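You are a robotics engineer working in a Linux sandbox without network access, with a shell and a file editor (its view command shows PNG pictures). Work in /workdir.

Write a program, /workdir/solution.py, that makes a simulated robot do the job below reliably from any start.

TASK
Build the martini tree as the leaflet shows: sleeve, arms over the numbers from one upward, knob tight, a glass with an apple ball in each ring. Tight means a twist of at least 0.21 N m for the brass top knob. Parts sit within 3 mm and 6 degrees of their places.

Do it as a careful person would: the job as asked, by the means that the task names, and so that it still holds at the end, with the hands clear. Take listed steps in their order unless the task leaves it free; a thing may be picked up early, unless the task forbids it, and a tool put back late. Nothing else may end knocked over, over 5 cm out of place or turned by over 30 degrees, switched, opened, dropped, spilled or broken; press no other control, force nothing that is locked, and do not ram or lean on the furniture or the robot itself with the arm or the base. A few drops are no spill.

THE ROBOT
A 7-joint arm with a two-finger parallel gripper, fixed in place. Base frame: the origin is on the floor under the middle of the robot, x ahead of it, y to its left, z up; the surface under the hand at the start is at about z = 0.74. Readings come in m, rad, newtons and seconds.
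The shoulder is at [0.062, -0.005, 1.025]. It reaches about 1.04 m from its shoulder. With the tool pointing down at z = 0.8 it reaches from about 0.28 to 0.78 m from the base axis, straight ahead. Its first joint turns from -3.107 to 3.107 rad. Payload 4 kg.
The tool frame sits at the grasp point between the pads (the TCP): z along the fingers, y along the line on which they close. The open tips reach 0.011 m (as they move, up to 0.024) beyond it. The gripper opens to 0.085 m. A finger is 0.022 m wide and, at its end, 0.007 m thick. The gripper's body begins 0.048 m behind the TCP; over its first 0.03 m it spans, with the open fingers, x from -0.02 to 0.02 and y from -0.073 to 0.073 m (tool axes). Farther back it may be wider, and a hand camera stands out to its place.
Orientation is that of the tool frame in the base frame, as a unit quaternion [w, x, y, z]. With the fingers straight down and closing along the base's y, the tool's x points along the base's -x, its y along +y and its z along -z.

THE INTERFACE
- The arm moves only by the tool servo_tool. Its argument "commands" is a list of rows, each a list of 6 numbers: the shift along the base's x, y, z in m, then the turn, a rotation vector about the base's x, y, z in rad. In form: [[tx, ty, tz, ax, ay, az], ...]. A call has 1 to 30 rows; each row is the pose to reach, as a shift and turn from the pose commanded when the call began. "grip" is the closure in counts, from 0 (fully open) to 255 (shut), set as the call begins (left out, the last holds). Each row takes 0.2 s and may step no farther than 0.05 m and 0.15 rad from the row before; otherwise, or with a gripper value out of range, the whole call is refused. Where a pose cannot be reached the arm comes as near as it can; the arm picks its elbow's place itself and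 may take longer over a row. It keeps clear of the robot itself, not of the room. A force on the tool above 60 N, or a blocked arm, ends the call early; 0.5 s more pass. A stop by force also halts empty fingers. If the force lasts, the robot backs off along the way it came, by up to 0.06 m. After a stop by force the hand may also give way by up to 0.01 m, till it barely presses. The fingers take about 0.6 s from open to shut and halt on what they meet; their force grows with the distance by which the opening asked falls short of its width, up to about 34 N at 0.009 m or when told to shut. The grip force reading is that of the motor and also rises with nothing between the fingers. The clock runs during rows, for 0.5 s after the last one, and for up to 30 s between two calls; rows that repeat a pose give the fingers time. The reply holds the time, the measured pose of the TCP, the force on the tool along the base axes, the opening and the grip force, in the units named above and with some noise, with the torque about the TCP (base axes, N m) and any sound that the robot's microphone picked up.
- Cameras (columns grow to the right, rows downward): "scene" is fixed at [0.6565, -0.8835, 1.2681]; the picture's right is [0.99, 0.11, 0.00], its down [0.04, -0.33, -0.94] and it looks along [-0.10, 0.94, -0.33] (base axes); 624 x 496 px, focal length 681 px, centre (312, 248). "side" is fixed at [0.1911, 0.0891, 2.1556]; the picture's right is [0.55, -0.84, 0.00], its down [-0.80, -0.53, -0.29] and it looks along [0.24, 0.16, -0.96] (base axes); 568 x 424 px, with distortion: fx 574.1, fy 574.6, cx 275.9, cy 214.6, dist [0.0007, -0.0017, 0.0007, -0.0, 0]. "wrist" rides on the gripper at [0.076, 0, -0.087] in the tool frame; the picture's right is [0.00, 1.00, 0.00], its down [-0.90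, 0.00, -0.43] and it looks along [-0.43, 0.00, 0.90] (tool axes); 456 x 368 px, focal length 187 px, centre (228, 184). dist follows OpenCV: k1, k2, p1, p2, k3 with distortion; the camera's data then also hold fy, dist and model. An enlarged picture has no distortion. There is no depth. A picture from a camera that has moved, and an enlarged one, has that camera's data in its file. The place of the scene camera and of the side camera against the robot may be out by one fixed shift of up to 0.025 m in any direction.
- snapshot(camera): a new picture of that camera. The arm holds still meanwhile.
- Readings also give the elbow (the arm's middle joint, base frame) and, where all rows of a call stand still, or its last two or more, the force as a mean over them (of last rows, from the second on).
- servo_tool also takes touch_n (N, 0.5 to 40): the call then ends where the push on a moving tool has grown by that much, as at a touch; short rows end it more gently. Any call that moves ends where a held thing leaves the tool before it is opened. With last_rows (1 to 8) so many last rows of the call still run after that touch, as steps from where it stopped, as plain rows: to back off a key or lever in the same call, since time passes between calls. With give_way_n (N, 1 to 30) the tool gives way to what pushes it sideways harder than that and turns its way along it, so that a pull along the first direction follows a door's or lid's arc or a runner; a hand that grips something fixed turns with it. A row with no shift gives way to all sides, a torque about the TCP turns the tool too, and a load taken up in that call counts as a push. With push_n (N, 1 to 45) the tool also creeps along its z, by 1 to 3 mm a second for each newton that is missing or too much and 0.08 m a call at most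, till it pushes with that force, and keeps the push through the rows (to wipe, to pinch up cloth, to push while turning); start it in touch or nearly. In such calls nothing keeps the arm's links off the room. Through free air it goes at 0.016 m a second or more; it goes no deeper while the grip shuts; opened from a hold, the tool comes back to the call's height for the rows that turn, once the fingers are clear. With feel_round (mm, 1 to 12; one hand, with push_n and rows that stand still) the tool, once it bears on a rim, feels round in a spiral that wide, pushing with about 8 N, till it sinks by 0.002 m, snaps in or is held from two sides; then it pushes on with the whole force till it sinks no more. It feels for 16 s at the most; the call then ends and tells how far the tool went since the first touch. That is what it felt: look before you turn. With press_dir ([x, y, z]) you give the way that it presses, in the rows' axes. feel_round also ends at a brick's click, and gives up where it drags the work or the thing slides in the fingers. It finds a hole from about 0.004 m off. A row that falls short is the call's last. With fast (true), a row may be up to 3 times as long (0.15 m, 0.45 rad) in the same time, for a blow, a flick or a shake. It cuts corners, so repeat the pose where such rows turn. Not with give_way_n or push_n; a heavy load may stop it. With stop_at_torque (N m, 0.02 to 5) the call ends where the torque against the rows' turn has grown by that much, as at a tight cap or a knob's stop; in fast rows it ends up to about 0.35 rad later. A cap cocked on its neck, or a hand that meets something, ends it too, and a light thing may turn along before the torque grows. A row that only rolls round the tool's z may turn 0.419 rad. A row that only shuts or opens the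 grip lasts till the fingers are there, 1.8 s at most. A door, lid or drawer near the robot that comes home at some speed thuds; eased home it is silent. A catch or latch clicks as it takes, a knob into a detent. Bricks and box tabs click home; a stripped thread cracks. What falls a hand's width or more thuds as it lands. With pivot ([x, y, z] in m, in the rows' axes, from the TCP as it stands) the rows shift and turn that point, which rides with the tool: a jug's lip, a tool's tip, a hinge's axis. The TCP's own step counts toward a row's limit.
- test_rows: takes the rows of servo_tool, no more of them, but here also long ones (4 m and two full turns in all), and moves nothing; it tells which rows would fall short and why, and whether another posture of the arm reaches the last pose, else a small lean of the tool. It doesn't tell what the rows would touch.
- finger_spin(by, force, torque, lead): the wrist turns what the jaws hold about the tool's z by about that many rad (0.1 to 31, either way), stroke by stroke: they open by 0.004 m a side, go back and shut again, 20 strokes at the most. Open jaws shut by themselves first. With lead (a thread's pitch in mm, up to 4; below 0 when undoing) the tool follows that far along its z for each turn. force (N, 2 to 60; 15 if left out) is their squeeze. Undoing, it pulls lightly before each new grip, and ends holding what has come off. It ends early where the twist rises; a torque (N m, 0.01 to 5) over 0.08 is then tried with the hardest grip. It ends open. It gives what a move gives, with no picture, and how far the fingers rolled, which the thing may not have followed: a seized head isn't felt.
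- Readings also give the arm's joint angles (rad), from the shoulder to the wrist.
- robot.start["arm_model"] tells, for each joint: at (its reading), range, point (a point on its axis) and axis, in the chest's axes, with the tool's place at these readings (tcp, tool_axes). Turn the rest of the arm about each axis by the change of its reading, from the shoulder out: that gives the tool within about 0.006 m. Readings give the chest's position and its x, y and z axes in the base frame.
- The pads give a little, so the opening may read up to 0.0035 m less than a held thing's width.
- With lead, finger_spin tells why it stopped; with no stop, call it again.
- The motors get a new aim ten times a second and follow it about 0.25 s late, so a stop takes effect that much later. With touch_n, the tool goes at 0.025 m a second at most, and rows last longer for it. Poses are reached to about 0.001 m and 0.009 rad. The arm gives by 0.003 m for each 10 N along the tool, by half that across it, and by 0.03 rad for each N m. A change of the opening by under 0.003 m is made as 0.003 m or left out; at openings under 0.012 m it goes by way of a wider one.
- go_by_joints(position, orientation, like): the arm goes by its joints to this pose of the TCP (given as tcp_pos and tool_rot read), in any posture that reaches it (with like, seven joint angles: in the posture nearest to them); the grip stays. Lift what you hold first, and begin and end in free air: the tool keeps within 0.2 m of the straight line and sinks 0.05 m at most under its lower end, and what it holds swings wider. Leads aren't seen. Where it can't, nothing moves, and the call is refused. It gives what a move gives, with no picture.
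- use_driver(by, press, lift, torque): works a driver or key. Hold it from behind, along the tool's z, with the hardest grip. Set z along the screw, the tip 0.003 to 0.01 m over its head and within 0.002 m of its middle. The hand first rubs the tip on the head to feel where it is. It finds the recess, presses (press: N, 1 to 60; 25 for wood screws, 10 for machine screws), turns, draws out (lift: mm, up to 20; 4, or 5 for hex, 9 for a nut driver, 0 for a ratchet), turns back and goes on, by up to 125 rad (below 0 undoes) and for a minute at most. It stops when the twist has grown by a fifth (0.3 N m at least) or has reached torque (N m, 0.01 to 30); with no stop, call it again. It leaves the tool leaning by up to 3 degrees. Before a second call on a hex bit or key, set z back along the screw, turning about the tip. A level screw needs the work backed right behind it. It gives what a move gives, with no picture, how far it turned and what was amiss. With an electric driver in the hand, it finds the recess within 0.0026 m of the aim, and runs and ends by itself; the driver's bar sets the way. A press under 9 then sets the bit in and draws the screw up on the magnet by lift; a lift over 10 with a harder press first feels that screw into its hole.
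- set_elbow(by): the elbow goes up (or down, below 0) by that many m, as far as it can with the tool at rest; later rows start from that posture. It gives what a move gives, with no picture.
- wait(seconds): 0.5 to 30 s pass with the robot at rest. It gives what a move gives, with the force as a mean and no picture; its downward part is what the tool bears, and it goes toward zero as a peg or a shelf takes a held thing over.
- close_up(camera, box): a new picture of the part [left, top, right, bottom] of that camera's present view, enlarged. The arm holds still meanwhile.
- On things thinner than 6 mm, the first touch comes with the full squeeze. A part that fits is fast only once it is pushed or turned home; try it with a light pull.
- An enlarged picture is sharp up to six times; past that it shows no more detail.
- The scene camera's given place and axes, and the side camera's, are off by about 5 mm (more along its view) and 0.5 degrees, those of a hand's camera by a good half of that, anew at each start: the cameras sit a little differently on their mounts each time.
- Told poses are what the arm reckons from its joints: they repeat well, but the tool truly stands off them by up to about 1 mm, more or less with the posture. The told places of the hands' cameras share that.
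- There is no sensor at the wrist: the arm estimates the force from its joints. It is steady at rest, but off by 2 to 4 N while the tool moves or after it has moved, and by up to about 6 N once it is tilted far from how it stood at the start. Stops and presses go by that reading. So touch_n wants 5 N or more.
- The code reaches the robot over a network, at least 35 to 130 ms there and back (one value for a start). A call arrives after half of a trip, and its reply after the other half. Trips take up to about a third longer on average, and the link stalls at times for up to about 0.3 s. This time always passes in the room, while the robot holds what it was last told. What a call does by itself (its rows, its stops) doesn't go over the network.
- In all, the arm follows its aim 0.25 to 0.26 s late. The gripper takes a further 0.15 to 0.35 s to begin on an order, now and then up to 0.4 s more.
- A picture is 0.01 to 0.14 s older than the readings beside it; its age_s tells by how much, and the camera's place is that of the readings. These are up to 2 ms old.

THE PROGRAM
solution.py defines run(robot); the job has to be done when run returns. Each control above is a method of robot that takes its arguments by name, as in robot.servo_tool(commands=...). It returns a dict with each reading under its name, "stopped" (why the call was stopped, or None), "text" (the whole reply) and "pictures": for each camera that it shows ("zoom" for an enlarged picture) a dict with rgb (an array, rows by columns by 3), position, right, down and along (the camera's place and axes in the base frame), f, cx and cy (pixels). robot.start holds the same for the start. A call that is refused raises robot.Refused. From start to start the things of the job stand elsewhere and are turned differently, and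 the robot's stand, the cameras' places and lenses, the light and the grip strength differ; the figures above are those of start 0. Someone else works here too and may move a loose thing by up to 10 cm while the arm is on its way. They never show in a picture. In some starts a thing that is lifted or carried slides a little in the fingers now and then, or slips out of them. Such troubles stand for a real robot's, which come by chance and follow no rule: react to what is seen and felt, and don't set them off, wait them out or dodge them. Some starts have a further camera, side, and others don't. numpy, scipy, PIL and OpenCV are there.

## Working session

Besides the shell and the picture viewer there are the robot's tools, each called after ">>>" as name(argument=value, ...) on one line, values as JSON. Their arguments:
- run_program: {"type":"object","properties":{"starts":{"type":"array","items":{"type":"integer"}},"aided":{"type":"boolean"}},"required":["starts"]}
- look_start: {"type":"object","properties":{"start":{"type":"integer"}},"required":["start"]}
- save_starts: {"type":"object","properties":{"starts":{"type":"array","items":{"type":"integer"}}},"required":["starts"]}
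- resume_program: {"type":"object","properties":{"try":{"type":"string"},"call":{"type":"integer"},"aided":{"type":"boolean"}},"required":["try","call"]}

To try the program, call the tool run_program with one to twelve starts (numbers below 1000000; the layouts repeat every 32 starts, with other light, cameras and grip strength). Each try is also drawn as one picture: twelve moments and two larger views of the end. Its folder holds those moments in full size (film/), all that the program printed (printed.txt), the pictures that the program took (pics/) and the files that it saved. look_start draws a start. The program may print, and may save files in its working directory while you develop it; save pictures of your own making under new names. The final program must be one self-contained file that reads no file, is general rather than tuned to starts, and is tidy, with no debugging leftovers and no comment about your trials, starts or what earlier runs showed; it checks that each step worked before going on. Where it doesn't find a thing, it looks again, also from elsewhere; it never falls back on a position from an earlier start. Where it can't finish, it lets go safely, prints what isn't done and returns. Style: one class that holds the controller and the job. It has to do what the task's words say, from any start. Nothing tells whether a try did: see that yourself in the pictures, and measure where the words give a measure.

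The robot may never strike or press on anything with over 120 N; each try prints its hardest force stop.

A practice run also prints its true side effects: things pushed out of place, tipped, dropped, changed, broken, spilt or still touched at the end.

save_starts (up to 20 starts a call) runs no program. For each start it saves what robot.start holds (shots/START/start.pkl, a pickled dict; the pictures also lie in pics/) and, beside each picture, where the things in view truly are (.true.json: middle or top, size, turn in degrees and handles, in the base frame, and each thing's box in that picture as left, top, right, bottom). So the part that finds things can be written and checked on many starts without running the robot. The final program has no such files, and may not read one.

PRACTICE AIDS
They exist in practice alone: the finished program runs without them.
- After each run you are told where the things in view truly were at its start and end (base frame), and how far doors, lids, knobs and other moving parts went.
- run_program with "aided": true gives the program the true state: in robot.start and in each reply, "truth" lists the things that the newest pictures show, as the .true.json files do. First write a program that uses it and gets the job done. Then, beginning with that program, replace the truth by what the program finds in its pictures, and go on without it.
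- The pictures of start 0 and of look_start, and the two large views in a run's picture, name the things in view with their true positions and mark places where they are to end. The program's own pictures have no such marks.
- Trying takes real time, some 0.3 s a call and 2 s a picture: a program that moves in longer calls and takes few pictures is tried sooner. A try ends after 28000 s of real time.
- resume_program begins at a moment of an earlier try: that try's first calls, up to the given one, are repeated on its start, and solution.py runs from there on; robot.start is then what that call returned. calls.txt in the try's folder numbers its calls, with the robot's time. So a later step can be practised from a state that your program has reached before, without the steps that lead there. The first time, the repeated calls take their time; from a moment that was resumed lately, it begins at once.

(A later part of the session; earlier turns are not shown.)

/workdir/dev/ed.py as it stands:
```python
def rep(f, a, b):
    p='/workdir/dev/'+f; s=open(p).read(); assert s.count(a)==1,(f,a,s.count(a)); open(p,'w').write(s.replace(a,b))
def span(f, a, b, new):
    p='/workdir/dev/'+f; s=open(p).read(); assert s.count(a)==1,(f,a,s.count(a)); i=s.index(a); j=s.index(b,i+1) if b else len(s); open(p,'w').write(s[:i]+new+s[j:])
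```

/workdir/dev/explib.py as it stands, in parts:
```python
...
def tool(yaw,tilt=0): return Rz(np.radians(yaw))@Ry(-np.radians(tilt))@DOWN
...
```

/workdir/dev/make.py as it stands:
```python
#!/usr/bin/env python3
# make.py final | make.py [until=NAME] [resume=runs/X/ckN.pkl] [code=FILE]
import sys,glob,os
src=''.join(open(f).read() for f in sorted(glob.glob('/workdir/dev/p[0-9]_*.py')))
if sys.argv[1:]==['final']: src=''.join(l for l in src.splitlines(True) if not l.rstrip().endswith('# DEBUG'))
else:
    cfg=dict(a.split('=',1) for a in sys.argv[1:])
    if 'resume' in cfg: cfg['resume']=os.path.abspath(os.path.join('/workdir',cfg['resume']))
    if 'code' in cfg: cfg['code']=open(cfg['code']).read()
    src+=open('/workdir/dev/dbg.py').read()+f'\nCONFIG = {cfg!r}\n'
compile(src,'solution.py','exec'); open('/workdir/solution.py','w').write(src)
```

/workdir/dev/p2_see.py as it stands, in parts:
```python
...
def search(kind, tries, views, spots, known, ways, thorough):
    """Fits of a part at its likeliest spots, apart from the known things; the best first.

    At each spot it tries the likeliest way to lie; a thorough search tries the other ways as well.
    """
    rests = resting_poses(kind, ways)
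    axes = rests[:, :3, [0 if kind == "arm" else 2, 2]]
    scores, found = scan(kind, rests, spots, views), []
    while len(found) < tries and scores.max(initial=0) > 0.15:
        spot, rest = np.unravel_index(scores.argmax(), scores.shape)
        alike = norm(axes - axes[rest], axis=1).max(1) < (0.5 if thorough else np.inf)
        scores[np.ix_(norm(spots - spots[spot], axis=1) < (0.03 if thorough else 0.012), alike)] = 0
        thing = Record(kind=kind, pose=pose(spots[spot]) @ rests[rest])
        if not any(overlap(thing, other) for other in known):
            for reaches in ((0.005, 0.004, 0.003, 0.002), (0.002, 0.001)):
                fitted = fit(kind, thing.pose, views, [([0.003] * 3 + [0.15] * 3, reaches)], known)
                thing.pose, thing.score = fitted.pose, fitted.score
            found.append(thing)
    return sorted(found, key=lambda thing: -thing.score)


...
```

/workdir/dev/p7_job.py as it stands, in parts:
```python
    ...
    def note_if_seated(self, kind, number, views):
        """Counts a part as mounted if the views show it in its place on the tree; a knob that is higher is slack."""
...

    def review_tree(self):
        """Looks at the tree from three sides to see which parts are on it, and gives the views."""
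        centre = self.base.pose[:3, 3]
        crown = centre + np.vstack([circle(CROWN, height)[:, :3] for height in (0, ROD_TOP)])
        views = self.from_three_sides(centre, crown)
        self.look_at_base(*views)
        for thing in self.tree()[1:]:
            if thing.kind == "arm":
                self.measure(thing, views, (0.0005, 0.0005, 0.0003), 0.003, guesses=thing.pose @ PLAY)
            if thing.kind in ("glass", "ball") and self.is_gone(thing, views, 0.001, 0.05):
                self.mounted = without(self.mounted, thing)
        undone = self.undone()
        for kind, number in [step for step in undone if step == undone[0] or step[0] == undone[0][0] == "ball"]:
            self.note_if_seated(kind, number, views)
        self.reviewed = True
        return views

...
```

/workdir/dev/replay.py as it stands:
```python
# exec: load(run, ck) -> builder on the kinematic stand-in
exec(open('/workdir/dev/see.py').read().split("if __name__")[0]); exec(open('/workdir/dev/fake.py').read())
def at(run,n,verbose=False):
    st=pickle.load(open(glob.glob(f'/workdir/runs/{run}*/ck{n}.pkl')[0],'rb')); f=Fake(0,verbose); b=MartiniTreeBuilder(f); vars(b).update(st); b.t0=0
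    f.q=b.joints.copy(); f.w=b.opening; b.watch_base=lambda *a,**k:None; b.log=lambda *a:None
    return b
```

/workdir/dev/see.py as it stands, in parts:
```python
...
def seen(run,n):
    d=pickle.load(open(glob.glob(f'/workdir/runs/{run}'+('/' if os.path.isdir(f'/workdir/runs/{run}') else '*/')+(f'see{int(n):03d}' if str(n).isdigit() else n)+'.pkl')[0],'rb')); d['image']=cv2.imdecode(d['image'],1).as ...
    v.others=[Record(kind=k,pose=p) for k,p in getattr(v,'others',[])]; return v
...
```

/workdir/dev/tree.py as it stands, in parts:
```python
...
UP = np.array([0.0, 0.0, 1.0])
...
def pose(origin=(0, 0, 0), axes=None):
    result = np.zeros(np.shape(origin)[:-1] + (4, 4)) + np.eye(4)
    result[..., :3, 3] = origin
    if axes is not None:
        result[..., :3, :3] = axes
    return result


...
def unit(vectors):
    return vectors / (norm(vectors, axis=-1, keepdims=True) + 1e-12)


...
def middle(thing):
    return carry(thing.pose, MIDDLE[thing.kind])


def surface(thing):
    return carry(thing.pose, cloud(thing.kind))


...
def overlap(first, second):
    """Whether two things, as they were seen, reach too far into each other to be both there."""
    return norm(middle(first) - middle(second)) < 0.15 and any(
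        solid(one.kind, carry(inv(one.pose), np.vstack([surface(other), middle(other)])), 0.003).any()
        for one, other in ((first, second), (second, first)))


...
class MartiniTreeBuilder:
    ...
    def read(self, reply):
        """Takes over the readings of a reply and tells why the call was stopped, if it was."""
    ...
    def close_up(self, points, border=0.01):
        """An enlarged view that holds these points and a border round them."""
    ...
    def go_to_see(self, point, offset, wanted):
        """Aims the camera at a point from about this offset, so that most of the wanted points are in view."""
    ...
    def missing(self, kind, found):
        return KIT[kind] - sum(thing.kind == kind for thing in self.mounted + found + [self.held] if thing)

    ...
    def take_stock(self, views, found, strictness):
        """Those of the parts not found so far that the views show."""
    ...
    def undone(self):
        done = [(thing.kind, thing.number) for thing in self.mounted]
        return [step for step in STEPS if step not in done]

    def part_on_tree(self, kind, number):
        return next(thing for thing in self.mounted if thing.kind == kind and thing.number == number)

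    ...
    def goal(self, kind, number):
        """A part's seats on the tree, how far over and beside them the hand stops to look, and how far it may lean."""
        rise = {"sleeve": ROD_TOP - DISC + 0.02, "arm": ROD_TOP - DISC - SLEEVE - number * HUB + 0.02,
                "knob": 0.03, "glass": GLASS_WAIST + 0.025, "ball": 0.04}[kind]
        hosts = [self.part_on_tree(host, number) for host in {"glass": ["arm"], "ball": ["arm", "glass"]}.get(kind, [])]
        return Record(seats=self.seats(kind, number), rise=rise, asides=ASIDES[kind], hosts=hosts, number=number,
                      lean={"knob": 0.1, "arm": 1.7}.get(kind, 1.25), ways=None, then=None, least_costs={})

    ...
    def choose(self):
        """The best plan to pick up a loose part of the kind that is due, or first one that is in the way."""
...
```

```bash
cd /workdir && grep -B3 -A2 "SEE [0-9]* \(arm\|knob\) 0.[34][0-9] NOT THERE" runs/04[12]_*/log.txt | cut -c1-190 | head -60
```

```text
runs/041_start68/log.txt- 178  283.8   servo_tool [ -0.4  -0.5 -58.9  -6.9  -4.5  11.4] {'touch_n': 6} -> p[439.9 372.8 772.9] F[1.1 0.2 1.5] T[-13.  -7.  18.] w22.4/32
runs/041_start68/log.txt- 179  287.4   servo_tool [0. 0. 0. 0. 0. 0.] {'grip': 150} -> p[439.9 372.8 773. ] F[1.5 0.1 1.7] T[-12.  -6.  16.] w34.8/0
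runs/041_start68/log.txt- 180  288.4   servo_tool [ 24.2 -26.3  60.7   0.2  -1.8   3.1] {} -> p[463.9 346.4 834. ] F[-0.3 -0.8  1.1] T[ -1. -40. -10.] w34.8/0
runs/041_start68/log.txt: 181  290.4 SEE 19 knob 0.36 NOT THERE d[0. 0. 0.] r[0. 0. 0.] at[433.8 380.2 754.6] tilt 90.1
runs/041_start68/log.txt- 181  290.4 SEE 20 knob 0.79  d[ 5.9  4.3 -0.2] r[-2.1 -1.2  0.8] at[440.  384.6 755.1] tilt 92.5
runs/041_start68/log.txt- 181  290.4 CHECKPOINT ck181 STEP arm 0  real 465 cpu 69
--
runs/041_start68/log.txt- 367  623.6   servo_tool [  1.1  -2.  -61.2   0.8   8.2 -17.6] {'touch_n': 6} -> p[ 403.7 -474.9  769. ] F[-0.3 -0.6  1.3] T[ 13. -18.   3.] w29.6/32
runs/041_start68/log.txt- 368  627.2   servo_tool [0. 0. 0. 0. 0. 0.] {'grip': 132} -> p[ 403.6 -475.   768.8] F[ 0.9  0.4 -0.6] T[ -6.   7. -12.] w41.2/0
runs/041_start68/log.txt- 369  628.5   servo_tool [-21.6   0.4  66.8   1.1  -5.8   1.2] {} -> p[ 381.9 -474.7  835.5] F[ 0.1 -1.  -0.9] T[15. -9. -1.] w41.2/0
runs/041_start68/log.txt: 370  630.5 SEE 68 knob 0.41 NOT THERE d[0. 0. 0.] r[0. 0. 0.] at[ 386.6 -473.8  754.1] tilt 89.5
runs/041_start68/log.txt- 370  630.5 SEE 69 knob 0.67  d[ 0.1  5.4 -1.8] r[ 0.1  1.5 -2. ] at[ 386.7 -467.7  752.8] tilt 91.0
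runs/041_start68/log.txt- 370  630.5 CHECKPOINT ck370 STEP knob 0  real 1062 cpu 315
--
runs/041_start94/log.txt- 543 1019.2 SEE 116 arm 0.59  d[ 0.2 -0.7 -0. ] r[-0.   0.  -0.1] at[ 546.7 -182.3  824.1] tilt 0.1
runs/041_start94/log.txt- 543 1019.2 SEE 117 arm 0.59  d[-0.6 -0.2 -0. ] r[-0.  0. -0.] at[ 546.7 -182.8  851.5] tilt 0.2
runs/041_start94/log.txt- 543 1019.2 SEE 118 arm 0.53  d[-0.  -0.2  0.2] r[-0.  -0.1 -0.2] at[ 546.3 -182.3  879.9] tilt 0.2
runs/041_start94/log.txt: 543 1019.2 SEE 119 arm 0.49 NOT THERE d[0. 0. 0.] r[0. 0. 0.] at[ 545.  -183.   907.5] tilt 0.2
runs/041_start94/log.txt- 543 1019.2 SEE 120 arm 0.67  d[-0.2 -0.3 -0.2] r[ 0.  -0.  -0.6] at[ 545.9 -183.3  936.3] tilt 0.0
runs/041_start94/log.txt- 543 1019.2 SEE 121 glass 0.68  d[-0.1  0.3  1.2] r[-0.  -0.9 -0. ] at[ 462.  -184.4  759. ] tilt 0.8
--
runs/042_start43/log.txt- 525  925.3 SEE 111 base 0.84  d[-0.2  0.1 -0. ] r[ 0. -0.  0.] at[571.  341.4 739. ] tilt 0.0
runs/042_start43/log.txt- 525  925.3 SEE 112 arm 0.58  d[ 0.4 -0.5  0. ] r[-0.  -0.   0.2] at[570.7 341.5 823.4] tilt 0.1
runs/042_start43/log.txt- 525  925.3 SEE 113 arm 0.54  d[0.3 0.  0. ] r[-0.  -0.   0.1] at[570.6 341.6 851.2] tilt 0.1
runs/042_start43/log.txt: 525  925.3 SEE 114 arm 0.49 NOT THERE d[0. 0. 0.] r[0. 0. 0.] at[568.6 344.5 878.8] tilt 0.2
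runs/042_start43/log.txt- 525  925.3 SEE 115 arm 0.57  d[-0.2 -0.3  0. ] r[ 0.  -0.  -0.4] at[570.9 341.5 907.4] tilt 0.1
runs/042_start43/log.txt- 525  925.3 SEE 116 arm 0.75  d[ 0.1 -0.1 -0. ] r[-0.  0.  0.] at[571.2 341.4 934.9] tilt 0.1
--
runs/042_start44/log.txt- 162  231.0   servo_tool [  0.6  -1.9 -60.7  -4.8  -3.1   8.2] {'touch_n': 6} -> p[414.5 291.  770.2] F[ 0.6 -0.5  1.5] T[14. 19. 15.] w22.1/28
runs/042_start44/log.txt- 163  234.5   servo_tool [0. 0. 0. 0. 0. 0.] {'grip': 150} -> p[414.4 291.1 769.8] F[ 0.1 -1.6 -0.3] T[20.  2. 23.] w34.9/0
runs/042_start44/log.txt- 164  235.7   servo_tool [-22.9  13.7  29.9  -4.   -0.4  -0.7] {} -> p[391.1 304.9 800.1] F[ 2.1  0.  -0.1] T[ 25.  17. -16.] w34.9/0
runs/042_start44/log.txt: 165  237.3 SEE 13 knob 0.41 NOT THERE d[0. 0. 0.] r[0. 0. 0.] at[421.8 286.5 754.4] tilt 89.8
runs/042_start44/log.txt- 165  237.3 SEE 14 knob 0.89  d[-2.2 -5.4 -0.2] r[ 1.3  2.2 -0.2] at[419.6 281.1 755. ] tilt 92.4
runs/042_start44/log.txt- 165  237.3 CHECKPOINT ck165 STEP arm 0  real 307 cpu 37
--
runs/042_start50/log.txt- 808 1331.5   go_by_joints [0.46, 0.37, -0.0, 1.2, -0.21, 1.54, -0.49] off 0.02 -> p[ 455.7  269.8 1114.4] F[-1.3 -0.4 -0.8] T[ -3. -19.   1.] w68.4/0
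runs/042_start50/log.txt- 810 1340.3 SEE 142 base 0.82  d[-0.1  0.1 -0. ] r[ 0. -0. -0.] at[451.4 333.6 739.2] tilt 0.0
runs/042_start50/log.txt- 810 1340.3 SEE 143 arm 0.53  d[-0.6 -0.7  0. ] r[-0.   0.  -0.3] at[451.4 334.4 823.7] tilt 0.1
runs/042_start50/log.txt: 810 1340.3 SEE 144 arm 0.47 NOT THERE d[0. 0. 0.] r[0. 0. 0.] at[451.5 334.5 850.8] tilt 0.3
runs/042_start50/log.txt- 810 1340.3 SEE 145 arm 0.57  d[-0.5 -0.7  0.1] r[ 0.   0.  -0.6] at[451.2 333.9 878.9] tilt 0.2
runs/042_start50/log.txt- 810 1340.3 SEE 146 arm 0.61  d[-0.5 -0.5  0. ] r[-0.  0.  1.] at[451.9 333.1 906.6] tilt 0.3
--
runs/042_start50/log.txt- 950 1512.2   go_by_joints [0.46, 0.37, -0.0, 1.2, -0.21, 1.54, -0.49] off 0.05 -> p[ 455.2  269.4 1114.8] F[-0.9 -0.7 -0.6] T[-4.  8.  5.] w29.9/0
runs/042_start50/log.txt- 952 1520.9 SEE 194 base 0.85  d[ 0.1 -0.  -0. ] r[ 0. -0.  0.] at[451.5 333.6 739.2] tilt 0.0
runs/042_start50/log.txt- 952 1520.9 SEE 195 arm 0.50  d[-0.2 -0.3  0. ] r[-0.  0.  0.] at[451.3 334.  823.7] tilt 0.1
runs/042_start50/log.txt: 952 1520.9 SEE 196 arm 0.47 NOT THERE d[0. 0. 0.] r[0. 0. 0.] at[451.6 334.5 850.8] tilt 0.3
runs/042_start50/log.txt- 952 1520.9 SEE 197 arm 0.62  d[-0.4 -0.3  0.1] r[ 0.   0.  -0.3] at[450.9 333.5 879. ] tilt 0.2
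runs/042_start50/log.txt- 952 1520.9 SEE 198 arm 0.58  d[ 0.  -0.1  0.1] r[-0.   0.  -0.3] at[452.  333.  906.7] tilt 0.2
```

```bash
cd /workdir && export OMP_NUM_THREADS=1 && cat > dev/e1.py <<'E'
exec(open('/workdir/dev/ed.py').read())
rep('p2_see.py','''        if not any(overlap(thing, other) for other in known):
            for reaches''','''        on_top = Record(kind=kind, pose=pose(0.012 * UP) @ thing.pose)  # it may rest in part on a known thing
        if not any(overlap(thing, other) and overlap(on_top, other) for other in known):
            for reaches''')
span('p7_job.py','''        undone = self.undone()
        for kind, number in [step''','''        self.reviewed = True
''','''        undone = self.undone()
        for kind, number in [step for step in undone if step == undone[0] or step[0] == undone[0][0] == "ball"]:
            if self.missing(kind, self.loose) > 0:
                self.note_if_seated(kind, number, self.look_into_glass(number) if kind == "ball" else views)
''')
rep('p7_job.py','''    def review_tree(self):''','''    def look_into_glass(self, number):
        """Views from close over a glass on the tree; seen aslant, the edges of its ring can pass for a ball."""
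        glass = self.part_on_tree("glass", number)
        self.go_to_see(middle(glass), 0.25 * UP, surface(glass)[::10])
        return [self.close_up(surface(glass))]

    def review_tree(self):''')
E
python dev/e1.py && python dev/make.py && cat > dev/t_a.py <<'E'
exec(open('/workdir/dev/replay.py').read())
import time
run='042_start47'
views=[seen(run,os.path.basename(f)[:-4]) for f in sorted(glob.glob(f'/workdir/runs/{run}/surv624_*.pkl'))]
b=at(run,689)
t=time.time(); f=b.take_stock(views,b.loose,1); print([(x.kind,round(x.score,2),(middle(x)*1000).round()) for x in f],time.time()-t)
b.loose+=f
t=time.time(); p=b.choose(); print(p.thing.kind,p.cost,p.away,p.placing.goal.ways,time.time()-t)
for name in ('042_start35','042_start50','042_start44','042_start120','042_start33'):
    cks=sorted(int(os.path.basename(f)[2:-4]) for f in glob.glob(f'/workdir/runs/{name}/ck*.pkl'))
    b=at(name,cks[-1]); b.close_up=lambda *a:None
    for n in range(5):
        b.look_into_glass(n); g=b.part_on_tree('glass',n); e=(b.tool@b.eye_in_hand)[:3,3]-middle(g)
        print(name,n,round(norm(e),2),round(np.degrees(np.arccos(unit(e)[2]))),end=' | ')
    print()
E
python dev/t_a.py
```

```text
[('arm', np.float64(0.84), array([295., 489., 758.]))] 25.843790292739868
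arm 13.630696450079757 [-0.72 -0.42  0.55] {'arm': [(0, 58, 18), (0, 72, 18)]} 0.17282962799072266
042_start35 0 0.25 0 | 042_start35 1 0.25 0 | 042_start35 2 0.25 0 | 042_start35 3 0.25 0 | 042_start35 4 0.25 0 | 
042_start50 0 0.25 1 | 042_start50 1 0.25 1 | 042_start50 2 0.25 1 | 042_start50 3 0.25 1 | 042_start50 4 0.25 1 | 
042_start44 0 0.25 0 | 042_start44 1 0.25 0 | 042_start44 2 0.25 0 | 042_start44 3 0.25 0 | 042_start44 4 0.25 0 | 
042_start120 0 0.25 0 | 042_start120 1 0.25 0 | 042_start120 2 0.25 0 | 042_start120 3 0.25 0 | 042_start120 4 0.25 0 | 
042_start33 0 0.25 0 | 042_start33 1 0.25 0 | 042_start33 2 0.25 0 | 042_start33 3 0.25 0 | 042_start33 4 0.25 0 | 
```

>>> run_program(starts=[52,54,55,57,58,60,61,67,79,39])

```text
start 52: the program ran to its end; ended at 1536 s after 939 calls; force stops 0; side effects: none; picture: runs/043_start52/film.png
truly, at the start (base frame, m): martini tree base middle [0.319, 0.493, 0.858], turned 180.0 degrees; long brass sleeve middle [0.13, 0.641, 0.783], turned -94.0 degrees; brass tree arm middle [-0.026, 0.621, 0.762], turned 136.0 degrees; tasting glass middle [0.515, 0.436, 0.79], turned -47.0 degrees; apple ball middle [0.369, 0.259, 0.759], turned 49.0 degrees; brass tree arm middle [0.017, 0.666, 0.762], turned 136.0 degrees; tasting glass middle [0.453, 0.378, 0.79], turned -47.0 degrees; apple ball middle [0.452, 0.218, 0.759], turned 146.0 degrees; brass tree arm middle [0.059, 0.711, 0.762], turned 136.0 degrees; tasting glass middle [0.391, 0.32, 0.79], turned -47.0 degrees; apple ball middle [0.406, 0.173, 0.759], turned 143.0 degrees; brass tree arm middle [0.102, 0.756, 0.762], turned 136.0 degrees; tasting glass middle [0.67, 0.413, 0.763], turned 40.0 degrees; apple ball middle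 [0.424, 0.292, 0.759], turned 156.0 degrees; brass tree arm middle [0.183, 0.872, 0.759], turned 67.0 degrees; tasting glass middle [0.514, 0.313, 0.79], turned -47.0 degrees
truly, at the end (base frame, m): martini tree base middle [0.319, 0.493, 0.858], turned 180.0 degrees; long brass sleeve middle [0.32, 0.493, 0.789], turned 161.0 degrees; brass tree arm middle [0.347, 0.455, 0.922], turned -55.0 degrees; tasting glass middle [0.269, 0.425, 0.857], turned 62.0 degrees; apple ball middle [0.369, 0.424, 0.907], turned 71.0 degrees; brass tree arm middle [0.364, 0.508, 0.95], turned 18.0 degrees; tasting glass middle [0.369, 0.424, 0.884], turned -40.0 degrees; apple ball middle [0.269, 0.425, 0.88], turned -136.0 degrees; brass tree arm middle [0.274, 0.508, 0.866], turned 162.0 degrees; tasting glass middle [0.239, 0.519, 0.828], turned -34.0 degrees; apple ball middle [0.239, 0.52, 0.851], turned -173.0 degrees; brass tree arm middle [0.291, 0.455, 0.894], turned -127.0 degrees; tasting glass middle [0.401, 0.519, 0.913], turned -63.0 degrees; apple ball middle [0.4, 0.519, 0.936], turned -175.0 degrees; brass tree arm middle [0.32, 0.541, 0.838], turned 90.0 degrees; tasting glass middle [0.32, 0.578, 0.801], turned -93.0 degrees
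Trying again: the glass does not go in.
Trying again: the glass does not go in.
Trying again: the glass does not go in.
Trying again: the glass is not where it was let go.
The martini tree is built.
real 1631 cpu 173 calls 935

start 54: the program ran to its end; ended at 1247 s after 726 calls; force stops 0; side effects: none; picture: runs/043_start54/film.png
truly, at the start (base frame, m): martini tree base middle [0.354, 0.446, 0.858], turned 0.0 degrees; long brass sleeve middle [0.296, 0.639, 0.783], turned -115.0 degrees; brass tree arm middle [-0.042, 0.622, 0.762], turned 146.0 degrees; tasting glass middle [0.568, 0.408, 0.79], turned 45.0 degrees; apple ball middle [0.431, 0.141, 0.759], turned 30.0 degrees; brass tree arm middle [0.08, 0.602, 0.762], turned 132.0 degrees; tasting glass middle [0.473, 0.383, 0.763], turned -142.0 degrees; apple ball middle [0.542, 0.2, 0.759], turned -141.0 degrees; brass tree arm middle [0.125, 0.644, 0.762], turned 132.0 degrees; tasting glass middle [0.463, 0.233, 0.79], turned -39.0 degrees; apple ball middle [0.499, 0.14, 0.759], turned 95.0 degrees; brass tree arm middle [0.171, 0.686, 0.762], turned 132.0 degrees; tasting glass middle [0.743, 0.346, 0.782], turned -41.0 degrees; apple ball middle [0.52, 0.102, 0.759], turned -88.0 degrees; brass tree arm middle [0.244, 0.759, 0.762], turned 19.0 degrees; tasting glass middle [0.586, 0.243, 0.79], turned -39.0 degrees
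truly, at the end (base frame, m): martini tree base middle [0.354, 0.446, 0.858], turned 0.0 degrees; long brass sleeve middle [0.353, 0.446, 0.789], turned -18.0 degrees; brass tree arm middle [0.325, 0.484, 0.922], turned 126.0 degrees; tasting glass middle [0.403, 0.515, 0.857], turned 109.0 degrees; apple ball middle [0.354, 0.361, 0.824], turned 49.0 degrees; brass tree arm middle [0.309, 0.431, 0.95], turned -162.0 degrees; tasting glass middle [0.303, 0.514, 0.885], turned -162.0 degrees; apple ball middle [0.403, 0.515, 0.88], turned -90.0 degrees; brass tree arm middle [0.381, 0.484, 0.894], turned 54.0 degrees; tasting glass middle [0.434, 0.42, 0.829], turned -39.0 degrees; apple ball middle [0.273, 0.419, 0.935], turned 150.0 degrees; brass tree arm middle [0.399, 0.431, 0.866], turned -18.0 degrees; tasting glass middle [0.273, 0.419, 0.912], turned 63.0 degrees; apple ball middle [0.303, 0.514, 0.908], turned -35.0 degrees; brass tree arm middle [0.354, 0.398, 0.838], turned -90.0 degrees; tasting glass middle [0.354, 0.361, 0.801], turned 83.0 degrees
Trying again: the arm does not go in.
The martini tree is built.
real 1346 cpu 147 calls 724

start 55: the program ran to its end; ended at 1256 s after 698 calls; force stops 0; side effects: none; picture: runs/043_start55/film.png
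truly, at the start (base frame, m): martini tree base middle [0.493, 0.234, 0.858], turned 89.0 degrees; long brass sleeve middle [0.436, 0.412, 0.783], turned -82.0 degrees; brass tree arm middle [0.19, 0.343, 0.762], turned 133.0 degrees; tasting glass middle [0.909, 0.141, 0.782], turned -8.0 degrees; apple ball middle [0.557, 0.0, 0.759], turned 125.0 degrees; brass tree arm middle [0.236, 0.385, 0.762], turned 133.0 degrees; tasting glass middle [0.547, 0.107, 0.763], turned 54.0 degrees; apple ball middle [0.684, 0.229, 0.751], turned -113.0 degrees; brass tree arm middle [0.281, 0.427, 0.762], turned 133.0 degrees; tasting glass middle [0.594, 0.042, 0.79], turned -45.0 degrees; apple ball middle [0.683, -0.107, 0.751], turned 38.0 degrees; brass tree arm middle [0.326, 0.47, 0.762], turned 133.0 degrees; tasting glass middle [0.756, 0.145, 0.79], turned -68.0 degrees; apple ball middle [0.548, -0.103, 0.751], turned -138.0 degrees; brass tree arm middle [0.372, 0.512, 0.762], turned 133.0 degrees; tasting glass middle [0.718, 0.039, 0.79], turned -45.0 degrees
truly, at the end (base frame, m): martini tree base middle [0.493, 0.234, 0.858], turned 89.0 degrees; long brass sleeve middle [0.493, 0.235, 0.789], turned -73.0 degrees; brass tree arm middle [0.54, 0.233, 0.838], turned -2.0 degrees; tasting glass middle [0.517, 0.153, 0.913], turned 96.0 degrees; apple ball middle [0.425, 0.286, 0.88], turned 162.0 degrees; brass tree arm middle [0.507, 0.189, 0.95], turned -74.0 degrees; tasting glass middle [0.423, 0.186, 0.885], turned 178.0 degrees; apple ball middle [0.423, 0.186, 0.908], turned -60.0 degrees; brass tree arm middle [0.454, 0.208, 0.922], turned -146.0 degrees; tasting glass middle [0.521, 0.314, 0.828], turned 25.0 degrees; apple ball middle [0.517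, 0.153, 0.936], turned 70.0 degrees; brass tree arm middle [0.455, 0.263, 0.894], turned 143.0 degrees; tasting glass middle [0.425, 0.286, 0.857], turned -105.0 degrees; apple ball middle [0.578, 0.232, 0.824], turned -73.0 degrees; brass tree arm middle [0.509, 0.279, 0.866], turned 70.0 degrees; tasting glass middle [0.578, 0.232, 0.801], turned -148.0 degrees
The martini tree is built.
real 1379 cpu 149 calls 694

start 57: the program ran to its end; ended at 1337 s after 794 calls; force stops 0; side effects: none; picture: runs/043_start57/film.png
truly, at the start (base frame, m): martini tree base middle [0.552, 0.257, 0.858], turned -3.0 degrees; long brass sleeve middle [0.42, 0.272, 0.754], turned -139.0 degrees; brass tree arm middle [0.189, 0.381, 0.764], turned 113.0 degrees; tasting glass middle [0.785, 0.15, 0.79], turned -44.0 degrees; apple ball middle [0.591, -0.016, 0.759], turned 175.0 degrees; brass tree arm middle [0.304, 0.393, 0.762], turned 135.0 degrees; tasting glass middle [0.726, 0.089, 0.79], turned -44.0 degrees; apple ball middle [0.683, -0.052, 0.759], turned 58.0 degrees; brass tree arm middle [0.348, 0.437, 0.762], turned 135.0 degrees; tasting glass middle [0.612, 0.102, 0.763], turned -133.0 degrees; apple ball middle [0.732, -0.017, 0.759], turned 135.0 degrees; brass tree arm middle [0.392, 0.481, 0.762], turned 135.0 degrees; tasting glass middle [0.891, 0.088, 0.79], turned -56.0 degrees; apple ball middle [0.684, 0.017, 0.762], turned 55.0 degrees; brass tree arm middle [0.436, 0.524, 0.762], turned 135.0 degrees; tasting glass middle [0.791, 0.027, 0.79], turned -44.0 degrees
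truly, at the end (base frame, m): martini tree base middle [0.552, 0.257, 0.858], turned -3.0 degrees; long brass sleeve middle [0.552, 0.256, 0.789], turned 122.0 degrees; brass tree arm middle [0.506, 0.244, 0.95], turned -165.0 degrees; tasting glass middle [0.506, 0.328, 0.884], turned -72.0 degrees; apple ball middle [0.47, 0.235, 0.935], turned -157.0 degrees; brass tree arm middle [0.549, 0.209, 0.838], turned -93.0 degrees; tasting glass middle [0.631, 0.226, 0.829], turned -33.0 degrees; apple ball middle [0.606, 0.322, 0.88], turned 114.0 degrees; brass tree arm middle [0.596, 0.239, 0.866], turned -21.0 degrees; tasting glass middle [0.606, 0.322, 0.857], turned -35.0 degrees; apple ball middle [0.506, 0.328, 0.907], turned 174.0 degrees; brass tree arm middle [0.582, 0.293, 0.894], turned 50.0 degrees; tasting glass middle [0.47, 0.235, 0.912], turned -90.0 degrees; apple ball middle [0.547, 0.172, 0.823], turned -52.0 degrees; brass tree arm middle [0.526, 0.296, 0.922], turned 123.0 degrees; tasting glass middle [0.547, 0.172, 0.8], turned 102.0 degrees
Trying again: the held thing left the tool.
The martini tree is built.
real 1417 cpu 159 calls 790

start 58: the program ran to its end; ended at 1123 s after 660 calls; force stops 0; side effects: none; picture: runs/043_start58/film.png
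truly, at the start (base frame, m): martini tree base middle [0.494, 0.254, 0.858], turned -73.0 degrees; long brass sleeve middle [0.433, 0.432, 0.754], turned 45.0 degrees; brass tree arm middle [0.139, 0.35, 0.762], turned 162.0 degrees; tasting glass middle [0.684, 0.202, 0.79], turned -45.0 degrees; apple ball middle [0.546, -0.029, 0.759], turned -69.0 degrees; brass tree arm middle [0.194, 0.437, 0.762], turned 133.0 degrees; tasting glass middle [0.624, 0.141, 0.79], turned -45.0 degrees; apple ball middle [0.592, -0.047, 0.762], turned -45.0 degrees; brass tree arm middle [0.24, 0.479, 0.762], turned 133.0 degrees; tasting glass middle [0.564, 0.08, 0.79], turned -45.0 degrees; apple ball middle [0.629, -0.028, 0.759], turned -61.0 degrees; brass tree arm middle [0.285, 0.521, 0.762], turned 133.0 degrees; tasting glass middle [0.789, 0.129, 0.79], turned 148.0 degrees; apple ball middle [0.67, 0.012, 0.759], turned 118.0 degrees; brass tree arm middle [0.364, 0.639, 0.759], turned 59.0 degrees; tasting glass middle [0.688, 0.078, 0.79], turned -45.0 degrees
truly, at the end (base frame, m): martini tree base middle [0.494, 0.254, 0.858], turned -73.0 degrees; long brass sleeve middle [0.494, 0.253, 0.789], turned 53.0 degrees; brass tree arm middle [0.448, 0.24, 0.838], turned -163.0 degrees; tasting glass middle [0.545, 0.321, 0.885], turned -61.0 degrees; apple ball middle [0.492, 0.169, 0.851], turned -33.0 degrees; brass tree arm middle [0.467, 0.292, 0.95], turned 125.0 degrees; tasting glass middle [0.492, 0.169, 0.828], turned 14.0 degrees; apple ball middle [0.574, 0.226, 0.879], turned -22.0 degrees; brass tree arm middle [0.523, 0.291, 0.922], turned 52.0 degrees; tasting glass middle [0.413, 0.229, 0.8], turned 32.0 degrees; apple ball middle [0.545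, 0.321, 0.908], turned -29.0 degrees; brass tree arm middle [0.493, 0.206, 0.866], turned -91.0 degrees; tasting glass middle [0.446, 0.323, 0.913], turned 77.0 degrees; apple ball middle [0.413, 0.229, 0.823], turned 47.0 degrees; brass tree arm middle [0.539, 0.238, 0.894], turned -19.0 degrees; tasting glass middle [0.574, 0.226, 0.856], turned -64.0 degrees
The martini tree is built.
real 1289 cpu 149 calls 658

start 60: the program ran to its end; ended at 1425 s after 858 calls; force stops 0; side effects: none; picture: runs/043_start60/film.png
truly, at the start (base frame, m): martini tree base middle [0.54, 0.311, 0.858], turned -80.0 degrees; long brass sleeve middle [0.264, 0.349, 0.783], turned -93.0 degrees; brass tree arm middle [0.143, 0.423, 0.762], turned 134.0 degrees; tasting glass middle [0.714, 0.233, 0.79], turned -45.0 degrees; apple ball middle [0.512, 0.072, 0.759], turned 157.0 degrees; brass tree arm middle [0.239, 0.446, 0.762], turned 141.0 degrees; tasting glass middle [0.654, 0.173, 0.79], turned -45.0 degrees; apple ball middle [0.574, 0.03, 0.759], turned -45.0 degrees; brass tree arm middle [0.278, 0.494, 0.762], turned 141.0 degrees; tasting glass middle [0.594, 0.113, 0.79], turned -45.0 degrees; apple ball middle [0.63, -0.037, 0.759], turned 159.0 degrees; brass tree arm middle [0.317, 0.542, 0.762], turned 141.0 degrees; tasting glass middle [0.854, 0.232, 0.782], turned 64.0 degrees; apple ball middle [0.643, 0.016, 0.759], turned -140.0 degrees; brass tree arm middle [0.363, 0.682, 0.754], turned 123.0 degrees; tasting glass middle [0.718, 0.11, 0.79], turned -45.0 degrees
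truly, at the end (base frame, m): martini tree base middle [0.54, 0.311, 0.858], turned -80.0 degrees; long brass sleeve middle [0.54, 0.311, 0.789], turned 45.0 degrees; brass tree arm middle [0.534, 0.264, 0.866], turned -98.0 degrees; tasting glass middle [0.6, 0.372, 0.884], turned 1.0 degrees; apple ball middle [0.616, 0.274, 0.88], turned -152.0 degrees; brass tree arm middle [0.573, 0.345, 0.922], turned 46.0 degrees; tasting glass middle [0.616, 0.274, 0.857], turned -78.0 degrees; apple ball middle [0.528, 0.227, 0.851], turned -41.0 degrees; brass tree arm middle [0.583, 0.29, 0.894], turned -26.0 degrees; tasting glass middle [0.457, 0.297, 0.801], turned 34.0 degrees; apple ball middle [0.599, 0.372, 0.907], turned 177.0 degrees; brass tree arm middle [0.518, 0.353, 0.95], turned 118.0 degrees; tasting glass middle [0.501, 0.385, 0.913], turned -1.0 degrees; apple ball middle [0.501, 0.386, 0.936], turned -102.0 degrees; brass tree arm middle [0.494, 0.303, 0.838], turned -170.0 degrees; tasting glass middle [0.528, 0.227, 0.828], turned -53.0 degrees
Trying again: the held thing left the tool.
The martini tree is built.
real 1555 cpu 182 calls 855

start 61: the program ran to its end; ended at 1499 s after 932 calls; force stops 0; side effects: none; picture: runs/043_start61/film.png
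truly, at the start (base frame, m): martini tree base middle [0.581, 0.279, 0.858], turned -94.0 degrees; long brass sleeve middle [0.421, 0.421, 0.783], turned -46.0 degrees; brass tree arm middle [0.217, 0.367, 0.762], turned 134.0 degrees; tasting glass middle [0.884, 0.225, 0.782], turned -7.0 degrees; apple ball middle [0.706, -0.044, 0.759], turned 40.0 degrees; brass tree arm middle [0.262, 0.41, 0.762], turned 134.0 degrees; tasting glass middle [0.689, 0.119, 0.79], turned -43.0 degrees; apple ball middle [0.613, -0.027, 0.759], turned -43.0 degrees; brass tree arm middle [0.307, 0.453, 0.762], turned 134.0 degrees; tasting glass middle [0.63, 0.058, 0.79], turned -43.0 degrees; apple ball middle [0.63, -0.066, 0.759], turned -115.0 degrees; brass tree arm middle [0.351, 0.496, 0.762], turned 134.0 degrees; tasting glass middle [0.882, 0.09, 0.782], turned -161.0 degrees; apple ball middle [0.67, -0.045, 0.759], turned 43.0 degrees; brass tree arm middle [0.396, 0.539, 0.762], turned 134.0 degrees; tasting glass middle [0.754, 0.058, 0.79], turned -43.0 degrees
truly, at the end (base frame, m): martini tree base middle [0.513, 0.348, 0.858], turned -91.0 degrees; long brass sleeve middle [0.513, 0.348, 0.789], turned -37.0 degrees; brass tree arm middle [0.499, 0.393, 0.95], turned 107.0 degrees; tasting glass middle [0.488, 0.429, 0.912], turned -88.0 degrees; apple ball middle [0.488, 0.429, 0.935], turned 82.0 degrees; brass tree arm middle [0.552, 0.376, 0.922], turned 35.0 degrees; tasting glass middle [0.581, 0.298, 0.856], turned -22.0 degrees; apple ball middle [0.486, 0.268, 0.852], turned -58.0 degrees; brass tree arm middle [0.466, 0.349, 0.838], turned 179.0 degrees; tasting glass middle [0.486, 0.269, 0.829], turned 166.0 degrees; apple ball middle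 [0.582, 0.398, 0.907], turned -62.0 degrees; brass tree arm middle [0.498, 0.303, 0.866], turned -109.0 degrees; tasting glass middle [0.582, 0.398, 0.884], turned -100.0 degrees; apple ball middle [0.581, 0.298, 0.879], turned 66.0 degrees; brass tree arm middle [0.551, 0.32, 0.894], turned -37.0 degrees; tasting glass middle [0.428, 0.349, 0.8], turned -46.0 degrees
Trying again: the base has been moved.
Trying again: found no glass that can be gripped.
The martini tree is built.
real 1597 cpu 211 calls 931

start 67: the program ran to its end; ended at 1251 s after 735 calls; force stops 0; side effects: none; picture: runs/043_start67/film.png
truly, at the start (base frame, m): martini tree base middle [0.492, 0.282, 0.858], turned -90.0 degrees; long brass sleeve middle [0.323, 0.409, 0.783], turned 16.0 degrees; brass tree arm middle [0.107, 0.416, 0.762], turned 112.0 degrees; tasting glass middle [0.809, 0.213, 0.782], turned -19.0 degrees; apple ball middle [0.498, 0.023, 0.759], turned -46.0 degrees; brass tree arm middle [0.188, 0.443, 0.762], turned 131.0 degrees; tasting glass middle [0.652, 0.27, 0.763], turned 3.0 degrees; apple ball middle [0.607, 0.01, 0.759], turned 179.0 degrees; brass tree arm middle [0.235, 0.484, 0.762], turned 131.0 degrees; tasting glass middle [0.557, 0.067, 0.79], turned -46.0 degrees; apple ball middle [0.57, -0.016, 0.759], turned 180.0 degrees; brass tree arm middle [0.282, 0.524, 0.762], turned 131.0 degrees; tasting glass middle [0.742, 0.122, 0.79], turned -46.0 degrees; apple ball middle [0.591, -0.086, 0.759], turned 50.0 degrees; brass tree arm middle [0.337, 0.687, 0.754], turned -171.0 degrees; tasting glass middle [0.681, 0.062, 0.79], turned -46.0 degrees
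truly, at the end (base frame, m): martini tree base middle [0.492, 0.282, 0.858], turned -90.0 degrees; long brass sleeve middle [0.492, 0.282, 0.789], turned 36.0 degrees; brass tree arm middle [0.53, 0.31, 0.922], turned 37.0 degrees; tasting glass middle [0.56, 0.334, 0.885], turned 12.0 degrees; apple ball middle [0.467, 0.201, 0.852], turned -33.0 degrees; brass tree arm middle [0.531, 0.255, 0.894], turned -35.0 degrees; tasting glass middle [0.466, 0.363, 0.913], turned -52.0 degrees; apple ball middle [0.407, 0.282, 0.823], turned 140.0 degrees; brass tree arm middle [0.478, 0.237, 0.866], turned -108.0 degrees; tasting glass middle [0.407, 0.282, 0.8], turned 15.0 degrees; apple ball middle [0.466, 0.363, 0.936], turned -140.0 degrees; brass tree arm middle [0.445, 0.282, 0.838], turned -180.0 degrees; tasting glass middle [0.562, 0.233, 0.856], turned -20.0 degrees; apple ball middle [0.56, 0.333, 0.908], turned 109.0 degrees; brass tree arm middle [0.478, 0.327, 0.95], turned 108.0 degrees; tasting glass middle [0.467, 0.201, 0.829], turned 82.0 degrees
The martini tree is built.
real 1393 cpu 156 calls 729

start 79: the program ran to its end; ended at 1449 s after 854 calls; force stops 0; side effects: none; picture: runs/043_start79/film.png
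truly, at the start (base frame, m): martini tree base middle [0.391, 0.468, 0.858], turned -126.0 degrees; long brass sleeve middle [0.251, 0.592, 0.783], turned 173.0 degrees; brass tree arm middle [0.056, 0.505, 0.762], turned 167.0 degrees; tasting glass middle [0.565, 0.39, 0.79], turned -40.0 degrees; apple ball middle [0.4, 0.211, 0.759], turned -40.0 degrees; brass tree arm middle [0.092, 0.605, 0.762], turned 135.0 degrees; tasting glass middle [0.51, 0.325, 0.79], turned -40.0 degrees; apple ball middle [0.459, 0.154, 0.759], turned 60.0 degrees; brass tree arm middle [0.136, 0.649, 0.762], turned 135.0 degrees; tasting glass middle [0.455, 0.26, 0.79], turned -40.0 degrees; apple ball middle [0.551, 0.116, 0.751], turned 69.0 degrees; brass tree arm middle [0.18, 0.693, 0.762], turned 135.0 degrees; tasting glass middle [0.724, 0.351, 0.782], turned 172.0 degrees; apple ball middle [0.496, 0.205, 0.762], turned -164.0 degrees; brass tree arm middle [0.312, 0.783, 0.754], turned 35.0 degrees; tasting glass middle [0.578, 0.267, 0.79], turned -40.0 degrees
truly, at the end (base frame, m): martini tree base middle [0.391, 0.468, 0.858], turned -126.0 degrees; long brass sleeve middle [0.391, 0.468, 0.789], turned 145.0 degrees; brass tree arm middle [0.406, 0.423, 0.894], turned -72.0 degrees; tasting glass middle [0.477, 0.469, 0.885], turned -63.0 degrees; apple ball middle [0.418, 0.387, 0.88], turned -30.0 degrees; brass tree arm middle [0.438, 0.469, 0.922], turned 0.0 degrees; tasting glass middle [0.323, 0.418, 0.829], turned 44.0 degrees; apple ball middle [0.476, 0.469, 0.908], turned 98.0 degrees; brass tree arm middle [0.405, 0.513, 0.95], turned 72.0 degrees; tasting glass middle [0.418, 0.387, 0.857], turned -41.0 degrees; apple ball middle [0.417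, 0.549, 0.936], turned 85.0 degrees; brass tree arm middle [0.352, 0.44, 0.866], turned -144.0 degrees; tasting glass middle [0.417, 0.549, 0.913], turned -135.0 degrees; apple ball middle [0.322, 0.518, 0.824], turned -31.0 degrees; brass tree arm middle [0.353, 0.496, 0.838], turned 144.0 degrees; tasting glass middle [0.323, 0.518, 0.801], turned -27.0 degrees
Trying again: stopped in row 8: the held thing left the tool.
Trying again: the glass does not go in.
Trying again: the glass does not go in.
Trying again: the glass does not go in.
The martini tree is built.
real 1606 cpu 192 calls 852

start 39: the program ran to its end; ended at 1321 s after 714 calls; force stops 0; side effects: none; picture: runs/043_start39/film.png
truly, at the start (base frame, m): martini tree base middle [0.481, 0.255, 0.858], turned -147.0 degrees; long brass sleeve middle [0.268, 0.26, 0.783], turned -122.0 degrees; brass tree arm middle [0.192, 0.344, 0.762], turned 137.0 degrees; tasting glass middle [0.702, 0.169, 0.79], turned -46.0 degrees; apple ball middle [0.525, 0.033, 0.759], turned -22.0 degrees; brass tree arm middle [0.235, 0.389, 0.762], turned 137.0 degrees; tasting glass middle [0.641, 0.109, 0.79], turned -46.0 degrees; apple ball middle [0.571, -0.062, 0.759], turned -172.0 degrees; brass tree arm middle [0.277, 0.434, 0.762], turned 137.0 degrees; tasting glass middle [0.58, 0.05, 0.79], turned -46.0 degrees; apple ball middle [0.499, -0.001, 0.759], turned -69.0 degrees; brass tree arm middle [0.32, 0.479, 0.762], turned 137.0 degrees; tasting glass middle [0.877, 0.137, 0.782], turned 15.0 degrees; apple ball middle [0.53, -0.031, 0.759], turned -67.0 degrees; brass tree arm middle [0.387, 0.561, 0.762], turned -4.0 degrees; tasting glass middle [0.77, -0.031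, 0.763], turned 39.0 degrees
truly, at the end (base frame, m): martini tree base middle [0.401, 0.218, 0.858], turned -148.0 degrees; long brass sleeve middle [0.401, 0.218, 0.789], turned 50.0 degrees; brass tree arm middle [0.431, 0.254, 0.95], turned 50.0 degrees; tasting glass middle [0.356, 0.29, 0.801], turned -59.0 degrees; apple ball middle [0.319, 0.198, 0.852], turned 45.0 degrees; brass tree arm middle [0.445, 0.2, 0.922], turned -22.0 degrees; tasting glass middle [0.48, 0.186, 0.885], turned -44.0 degrees; apple ball middle [0.456, 0.282, 0.935], turned -124.0 degrees; brass tree arm middle [0.397, 0.17, 0.894], turned -95.0 degrees; tasting glass middle [0.319, 0.198, 0.829], turned -11.0 degrees; apple ball middle [0.394, 0.133, 0.879], turned 14.0 degrees; brass tree arm middle [0.376, 0.258, 0.838], turned 122.0 degrees; tasting glass middle [0.394, 0.133, 0.856], turned 160.0 degrees; apple ball middle [0.356, 0.29, 0.824], turned 90.0 degrees; brass tree arm middle [0.355, 0.207, 0.866], turned -166.0 degrees; tasting glass middle [0.456, 0.282, 0.912], turned -25.0 degrees
Trying again: the base has been moved.
The martini tree is built.
real 1391 cpu 150 calls 708
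```

```bash
cd /workdir && export OMP_NUM_THREADS=1 && ls runs/043_start52/film; python -c "
from PIL import Image
print(Image.open('runs/043_start52/film.png').size)"; cat dev/sum.py | head -30; python dev/sum.py 043
```

```text
00_0s.png
01_732s.png
02_997s.png
03_1180s.png
04_1259s.png
05_1316s.png
06_1353s.png
07_1416s.png
08_1458s.png
09_1485s.png
10_1508s.png
11_1536s.png
(1280, 1000)
#!/usr/bin/env python3
# sum.py RUNPREFIX : mishaps, stops and the end of each log
import sys,glob,re
for d in sorted(glob.glob(f'/workdir/runs/{sys.argv[1]}*')):
    L=open(d+'/log.txt').read().splitlines(); step=''; out=[]
    for l in L:
        if 'CHECKPOINT' in l: step=' '.join(l.split('STEP')[1].split()[:2]); ck=l.split()[3]
        if 'MISHAP' in l: out.append(f"{l.split()[0]}({step},{ck}) {l.split('MISHAP')[1][:70]}")
        elif 'STOP' in l and 'twist at the wrist' not in l and not (step.startswith('knob') and 'as much as was asked' in l): out.append(f"{l.split()[0]}({step}) stop:{l.split('STOP')[1][17:50]}")
        elif 'REFUSED' in l: out.append(f"{l.split()[0]} refused")
        elif 'STOCK' in l: out.append('stock'+l.split()[3])
        elif 'MEND' in l: out.append(' '.join(l.split()[2:]))
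        elif 'to park' in l: out.append(f"park {l.split()[3]}")
        elif 'Error' in l: out.append(l[:150])
    print(d.split('/')[-1],'|',open(d+'/printed.txt').read().strip().splitlines()[-2:] if glob.glob(d+'/printed.txt') else L[-1][:60]); print('    '+'; '.join(out)[:int(sys.argv[2]) if len(sys.argv)>2 else 900])
043_start39 | ['The martini tree is built.', 'real 1391 cpu 150 calls 708']
    stock17; 110(sleeve 0,ck108)  the base has been moved; 149 refused; 150 refused; 219 refused; 250 refused; 285 refused; park glass
043_start52 | ['The martini tree is built.', 'real 1631 cpu 173 calls 935']
    stock17; 138 refused; 138 refused; 152(sleeve 0) stop:: the force on the tool changed b; 286(arm 3) stop:: the force on the tool changed b; park glass; 545(glass 4) stop:: the force on the tool changed b; 547(glass 4) stop:: the force on the tool changed b; 549(glass 4) stop:: the force on the tool changed b; 551(glass 4) stop:: the force on the tool changed b; 553(glass 4) stop:: the force on the tool changed b; 555(glass 4) stop:: the force on the tool changed b; 557(glass 4) stop:: the force on the tool changed b; 559(glass 4) stop:: the force on the tool changed b; 559(glass 4,ck537)  the glass does not go in; 570(glass 4) stop:: the force on the tool changed b; 572(glass 4) stop:: the force on the tool changed b; 574(glass 4) stop:: the force on the tool changed b; 576(glass 4) stop:: the force on the tool changed b; 578(glass 4) stop:: the force on the tool changed b; 580(glass 4) 
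043_start54 | ['The martini tree is built.', 'real 1346 cpu 147 calls 724']
    stock17; 125 refused; park glass; 331(arm 4) stop:: the force on the tool changed b; 334(arm 4) stop:: the force on the tool changed b; 337(arm 4) stop:: the force on the tool changed b; 340(arm 4) stop:: the force on the tool changed b; 343(arm 4) stop:: the force on the tool changed b; 346(arm 4) stop:: the force on the tool changed b; 349(arm 4) stop:: the force on the tool changed b; 352(arm 4) stop:: the force on the tool changed b; 352(arm 4,ck317)  the arm does not go in
043_start55 | ['The martini tree is built.', 'real 1379 cpu 149 calls 694']
    stock17; 125 refused; 126 refused; park glass; 321 refused
043_start57 | ['The martini tree is built.', 'real 1417 cpu 159 calls 790']
    stock17; park glass; park knob; 197(arm 0) stop:eft the tool; the commanded pose ; 197(arm 0,ck194)  the held thing left the tool; the commanded pose is now the measured ; stock16; 322 refused; 401(arm 3) stop:: the force on the tool changed b; 559 refused; 559 refused
043_start58 | ['The martini tree is built.', 'real 1289 cpu 149 calls 658']
    stock17; 186 refused
043_start60 | ['The martini tree is built.', 'real 1555 cpu 182 calls 855']
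    stock17; 143(sleeve 0) stop:eft the tool; the commanded pose ; 143(sleeve 0,ck139)  the held thing left the tool; the commanded pose is now the measured ; stock17; park knob; 341 refused; 373 refused; park knob; 649(glass 3) stop:: the force on the tool changed b; 651(glass 3) stop:: the force on the tool changed b; 653(glass 3) stop:: the force on the tool changed b; 655(glass 3) stop:: the force on the tool changed b; 657(glass 3) stop:: the force on the tool changed b
043_start61 | ['The martini tree is built.', 'real 1597 cpu 211 calls 931']
    stock17; 116(sleeve 0,ck110)  the base has been moved; stock16; stock1; park knob; 667(glass 4,ck667)  found no glass that can be gripped; stock6; 811(ball 0) stop:: the force on the tool changed b
043_start67 | ['The martini tree is built.', 'real 1393 cpu 156 calls 729']
    stock17; 137 refused; 138 refused; 139 refused; 172 refused; 220(arm 1) stop:: the force on the tool changed b; 239 refused; park knob; park glass
043_start79 | ['The martini tree is built.', 'real 1606 cpu 192 calls 852']
    stock17; 158 refused; 223(arm 2) stop:: the held thing left the tool; t; 223(arm 2,ck209)  stopped in row 8: the held thing left the tool; the commanded pose is; stock14; 595(glass 4) stop:: the force on the tool changed b; 597(glass 4) stop:: the force on the tool changed b; 599(glass 4) stop:: the force on the tool changed b; 601(glass 4) stop:: the force on the tool changed b; 603(glass 4) stop:: the force on the tool changed b; 605(glass 4) stop:: the force on the tool changed b; 607(glass 4) stop:: the force on the tool changed b; 609(glass 4) stop:: the force on the tool changed b; 609(glass 4,ck583)  the glass does not go in; 619(glass 4) stop:: the force on the tool changed b; 621(glass 4) stop:: the force on the tool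 changed b; 623(glass 4) stop:: the force on the tool changed b; 625(glass 4) stop:: the force on the tool changed b; 627(glass 4) stop:: the force on the tool chang
```

```bash
cd /workdir && grep -n "MISHAP" runs/043_start52/log.txt runs/043_start79/log.txt runs/043_start54/log.txt runs/043_start61/log.txt | cut -c1-150; cat dev/lg
```

```text
runs/043_start52/log.txt:499: 559  992.5 MISHAP the glass does not go in
runs/043_start52/log.txt:532: 584 1030.2 MISHAP the glass does not go in
runs/043_start52/log.txt:565: 609 1066.8 MISHAP the glass does not go in
runs/043_start52/log.txt:579: 621 1092.2 MISHAP the glass is not where it was let go
runs/043_start79/log.txt:153: 223  349.8 MISHAP stopped in row 8: the held thing left the tool; the commanded pose is now the measured one
runs/043_start79/log.txt:509: 609 1094.9 MISHAP the glass does not go in
runs/043_start79/log.txt:541: 633 1128.3 MISHAP the glass does not go in
runs/043_start79/log.txt:573: 657 1160.3 MISHAP the glass does not go in
runs/043_start54/log.txt:285: 352  546.9 MISHAP the arm does not go in
runs/043_start61/log.txt:45: 116  185.8 MISHAP the base has been moved
runs/043_start61/log.txt:491: 667 1126.8 MISHAP found no glass that can be gripped
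#!/bin/bash
awk -v a=$2 -v b=$3 '$1>=a && $1<=b' /workdir/runs/$1/log.txt | grep -v "WATCH\|TEXT hardest\|TEXT stopped\|close_up\|go_by_joints \[" | sed 's/STOP stopped in row/STOP row/; s/the force on the tool changed.*//; s/ T\[[^]]*\]//; s/servo_tool/sv/; s/ real .*//; s/  */ /g' | cut -c1-${4:-170}
```

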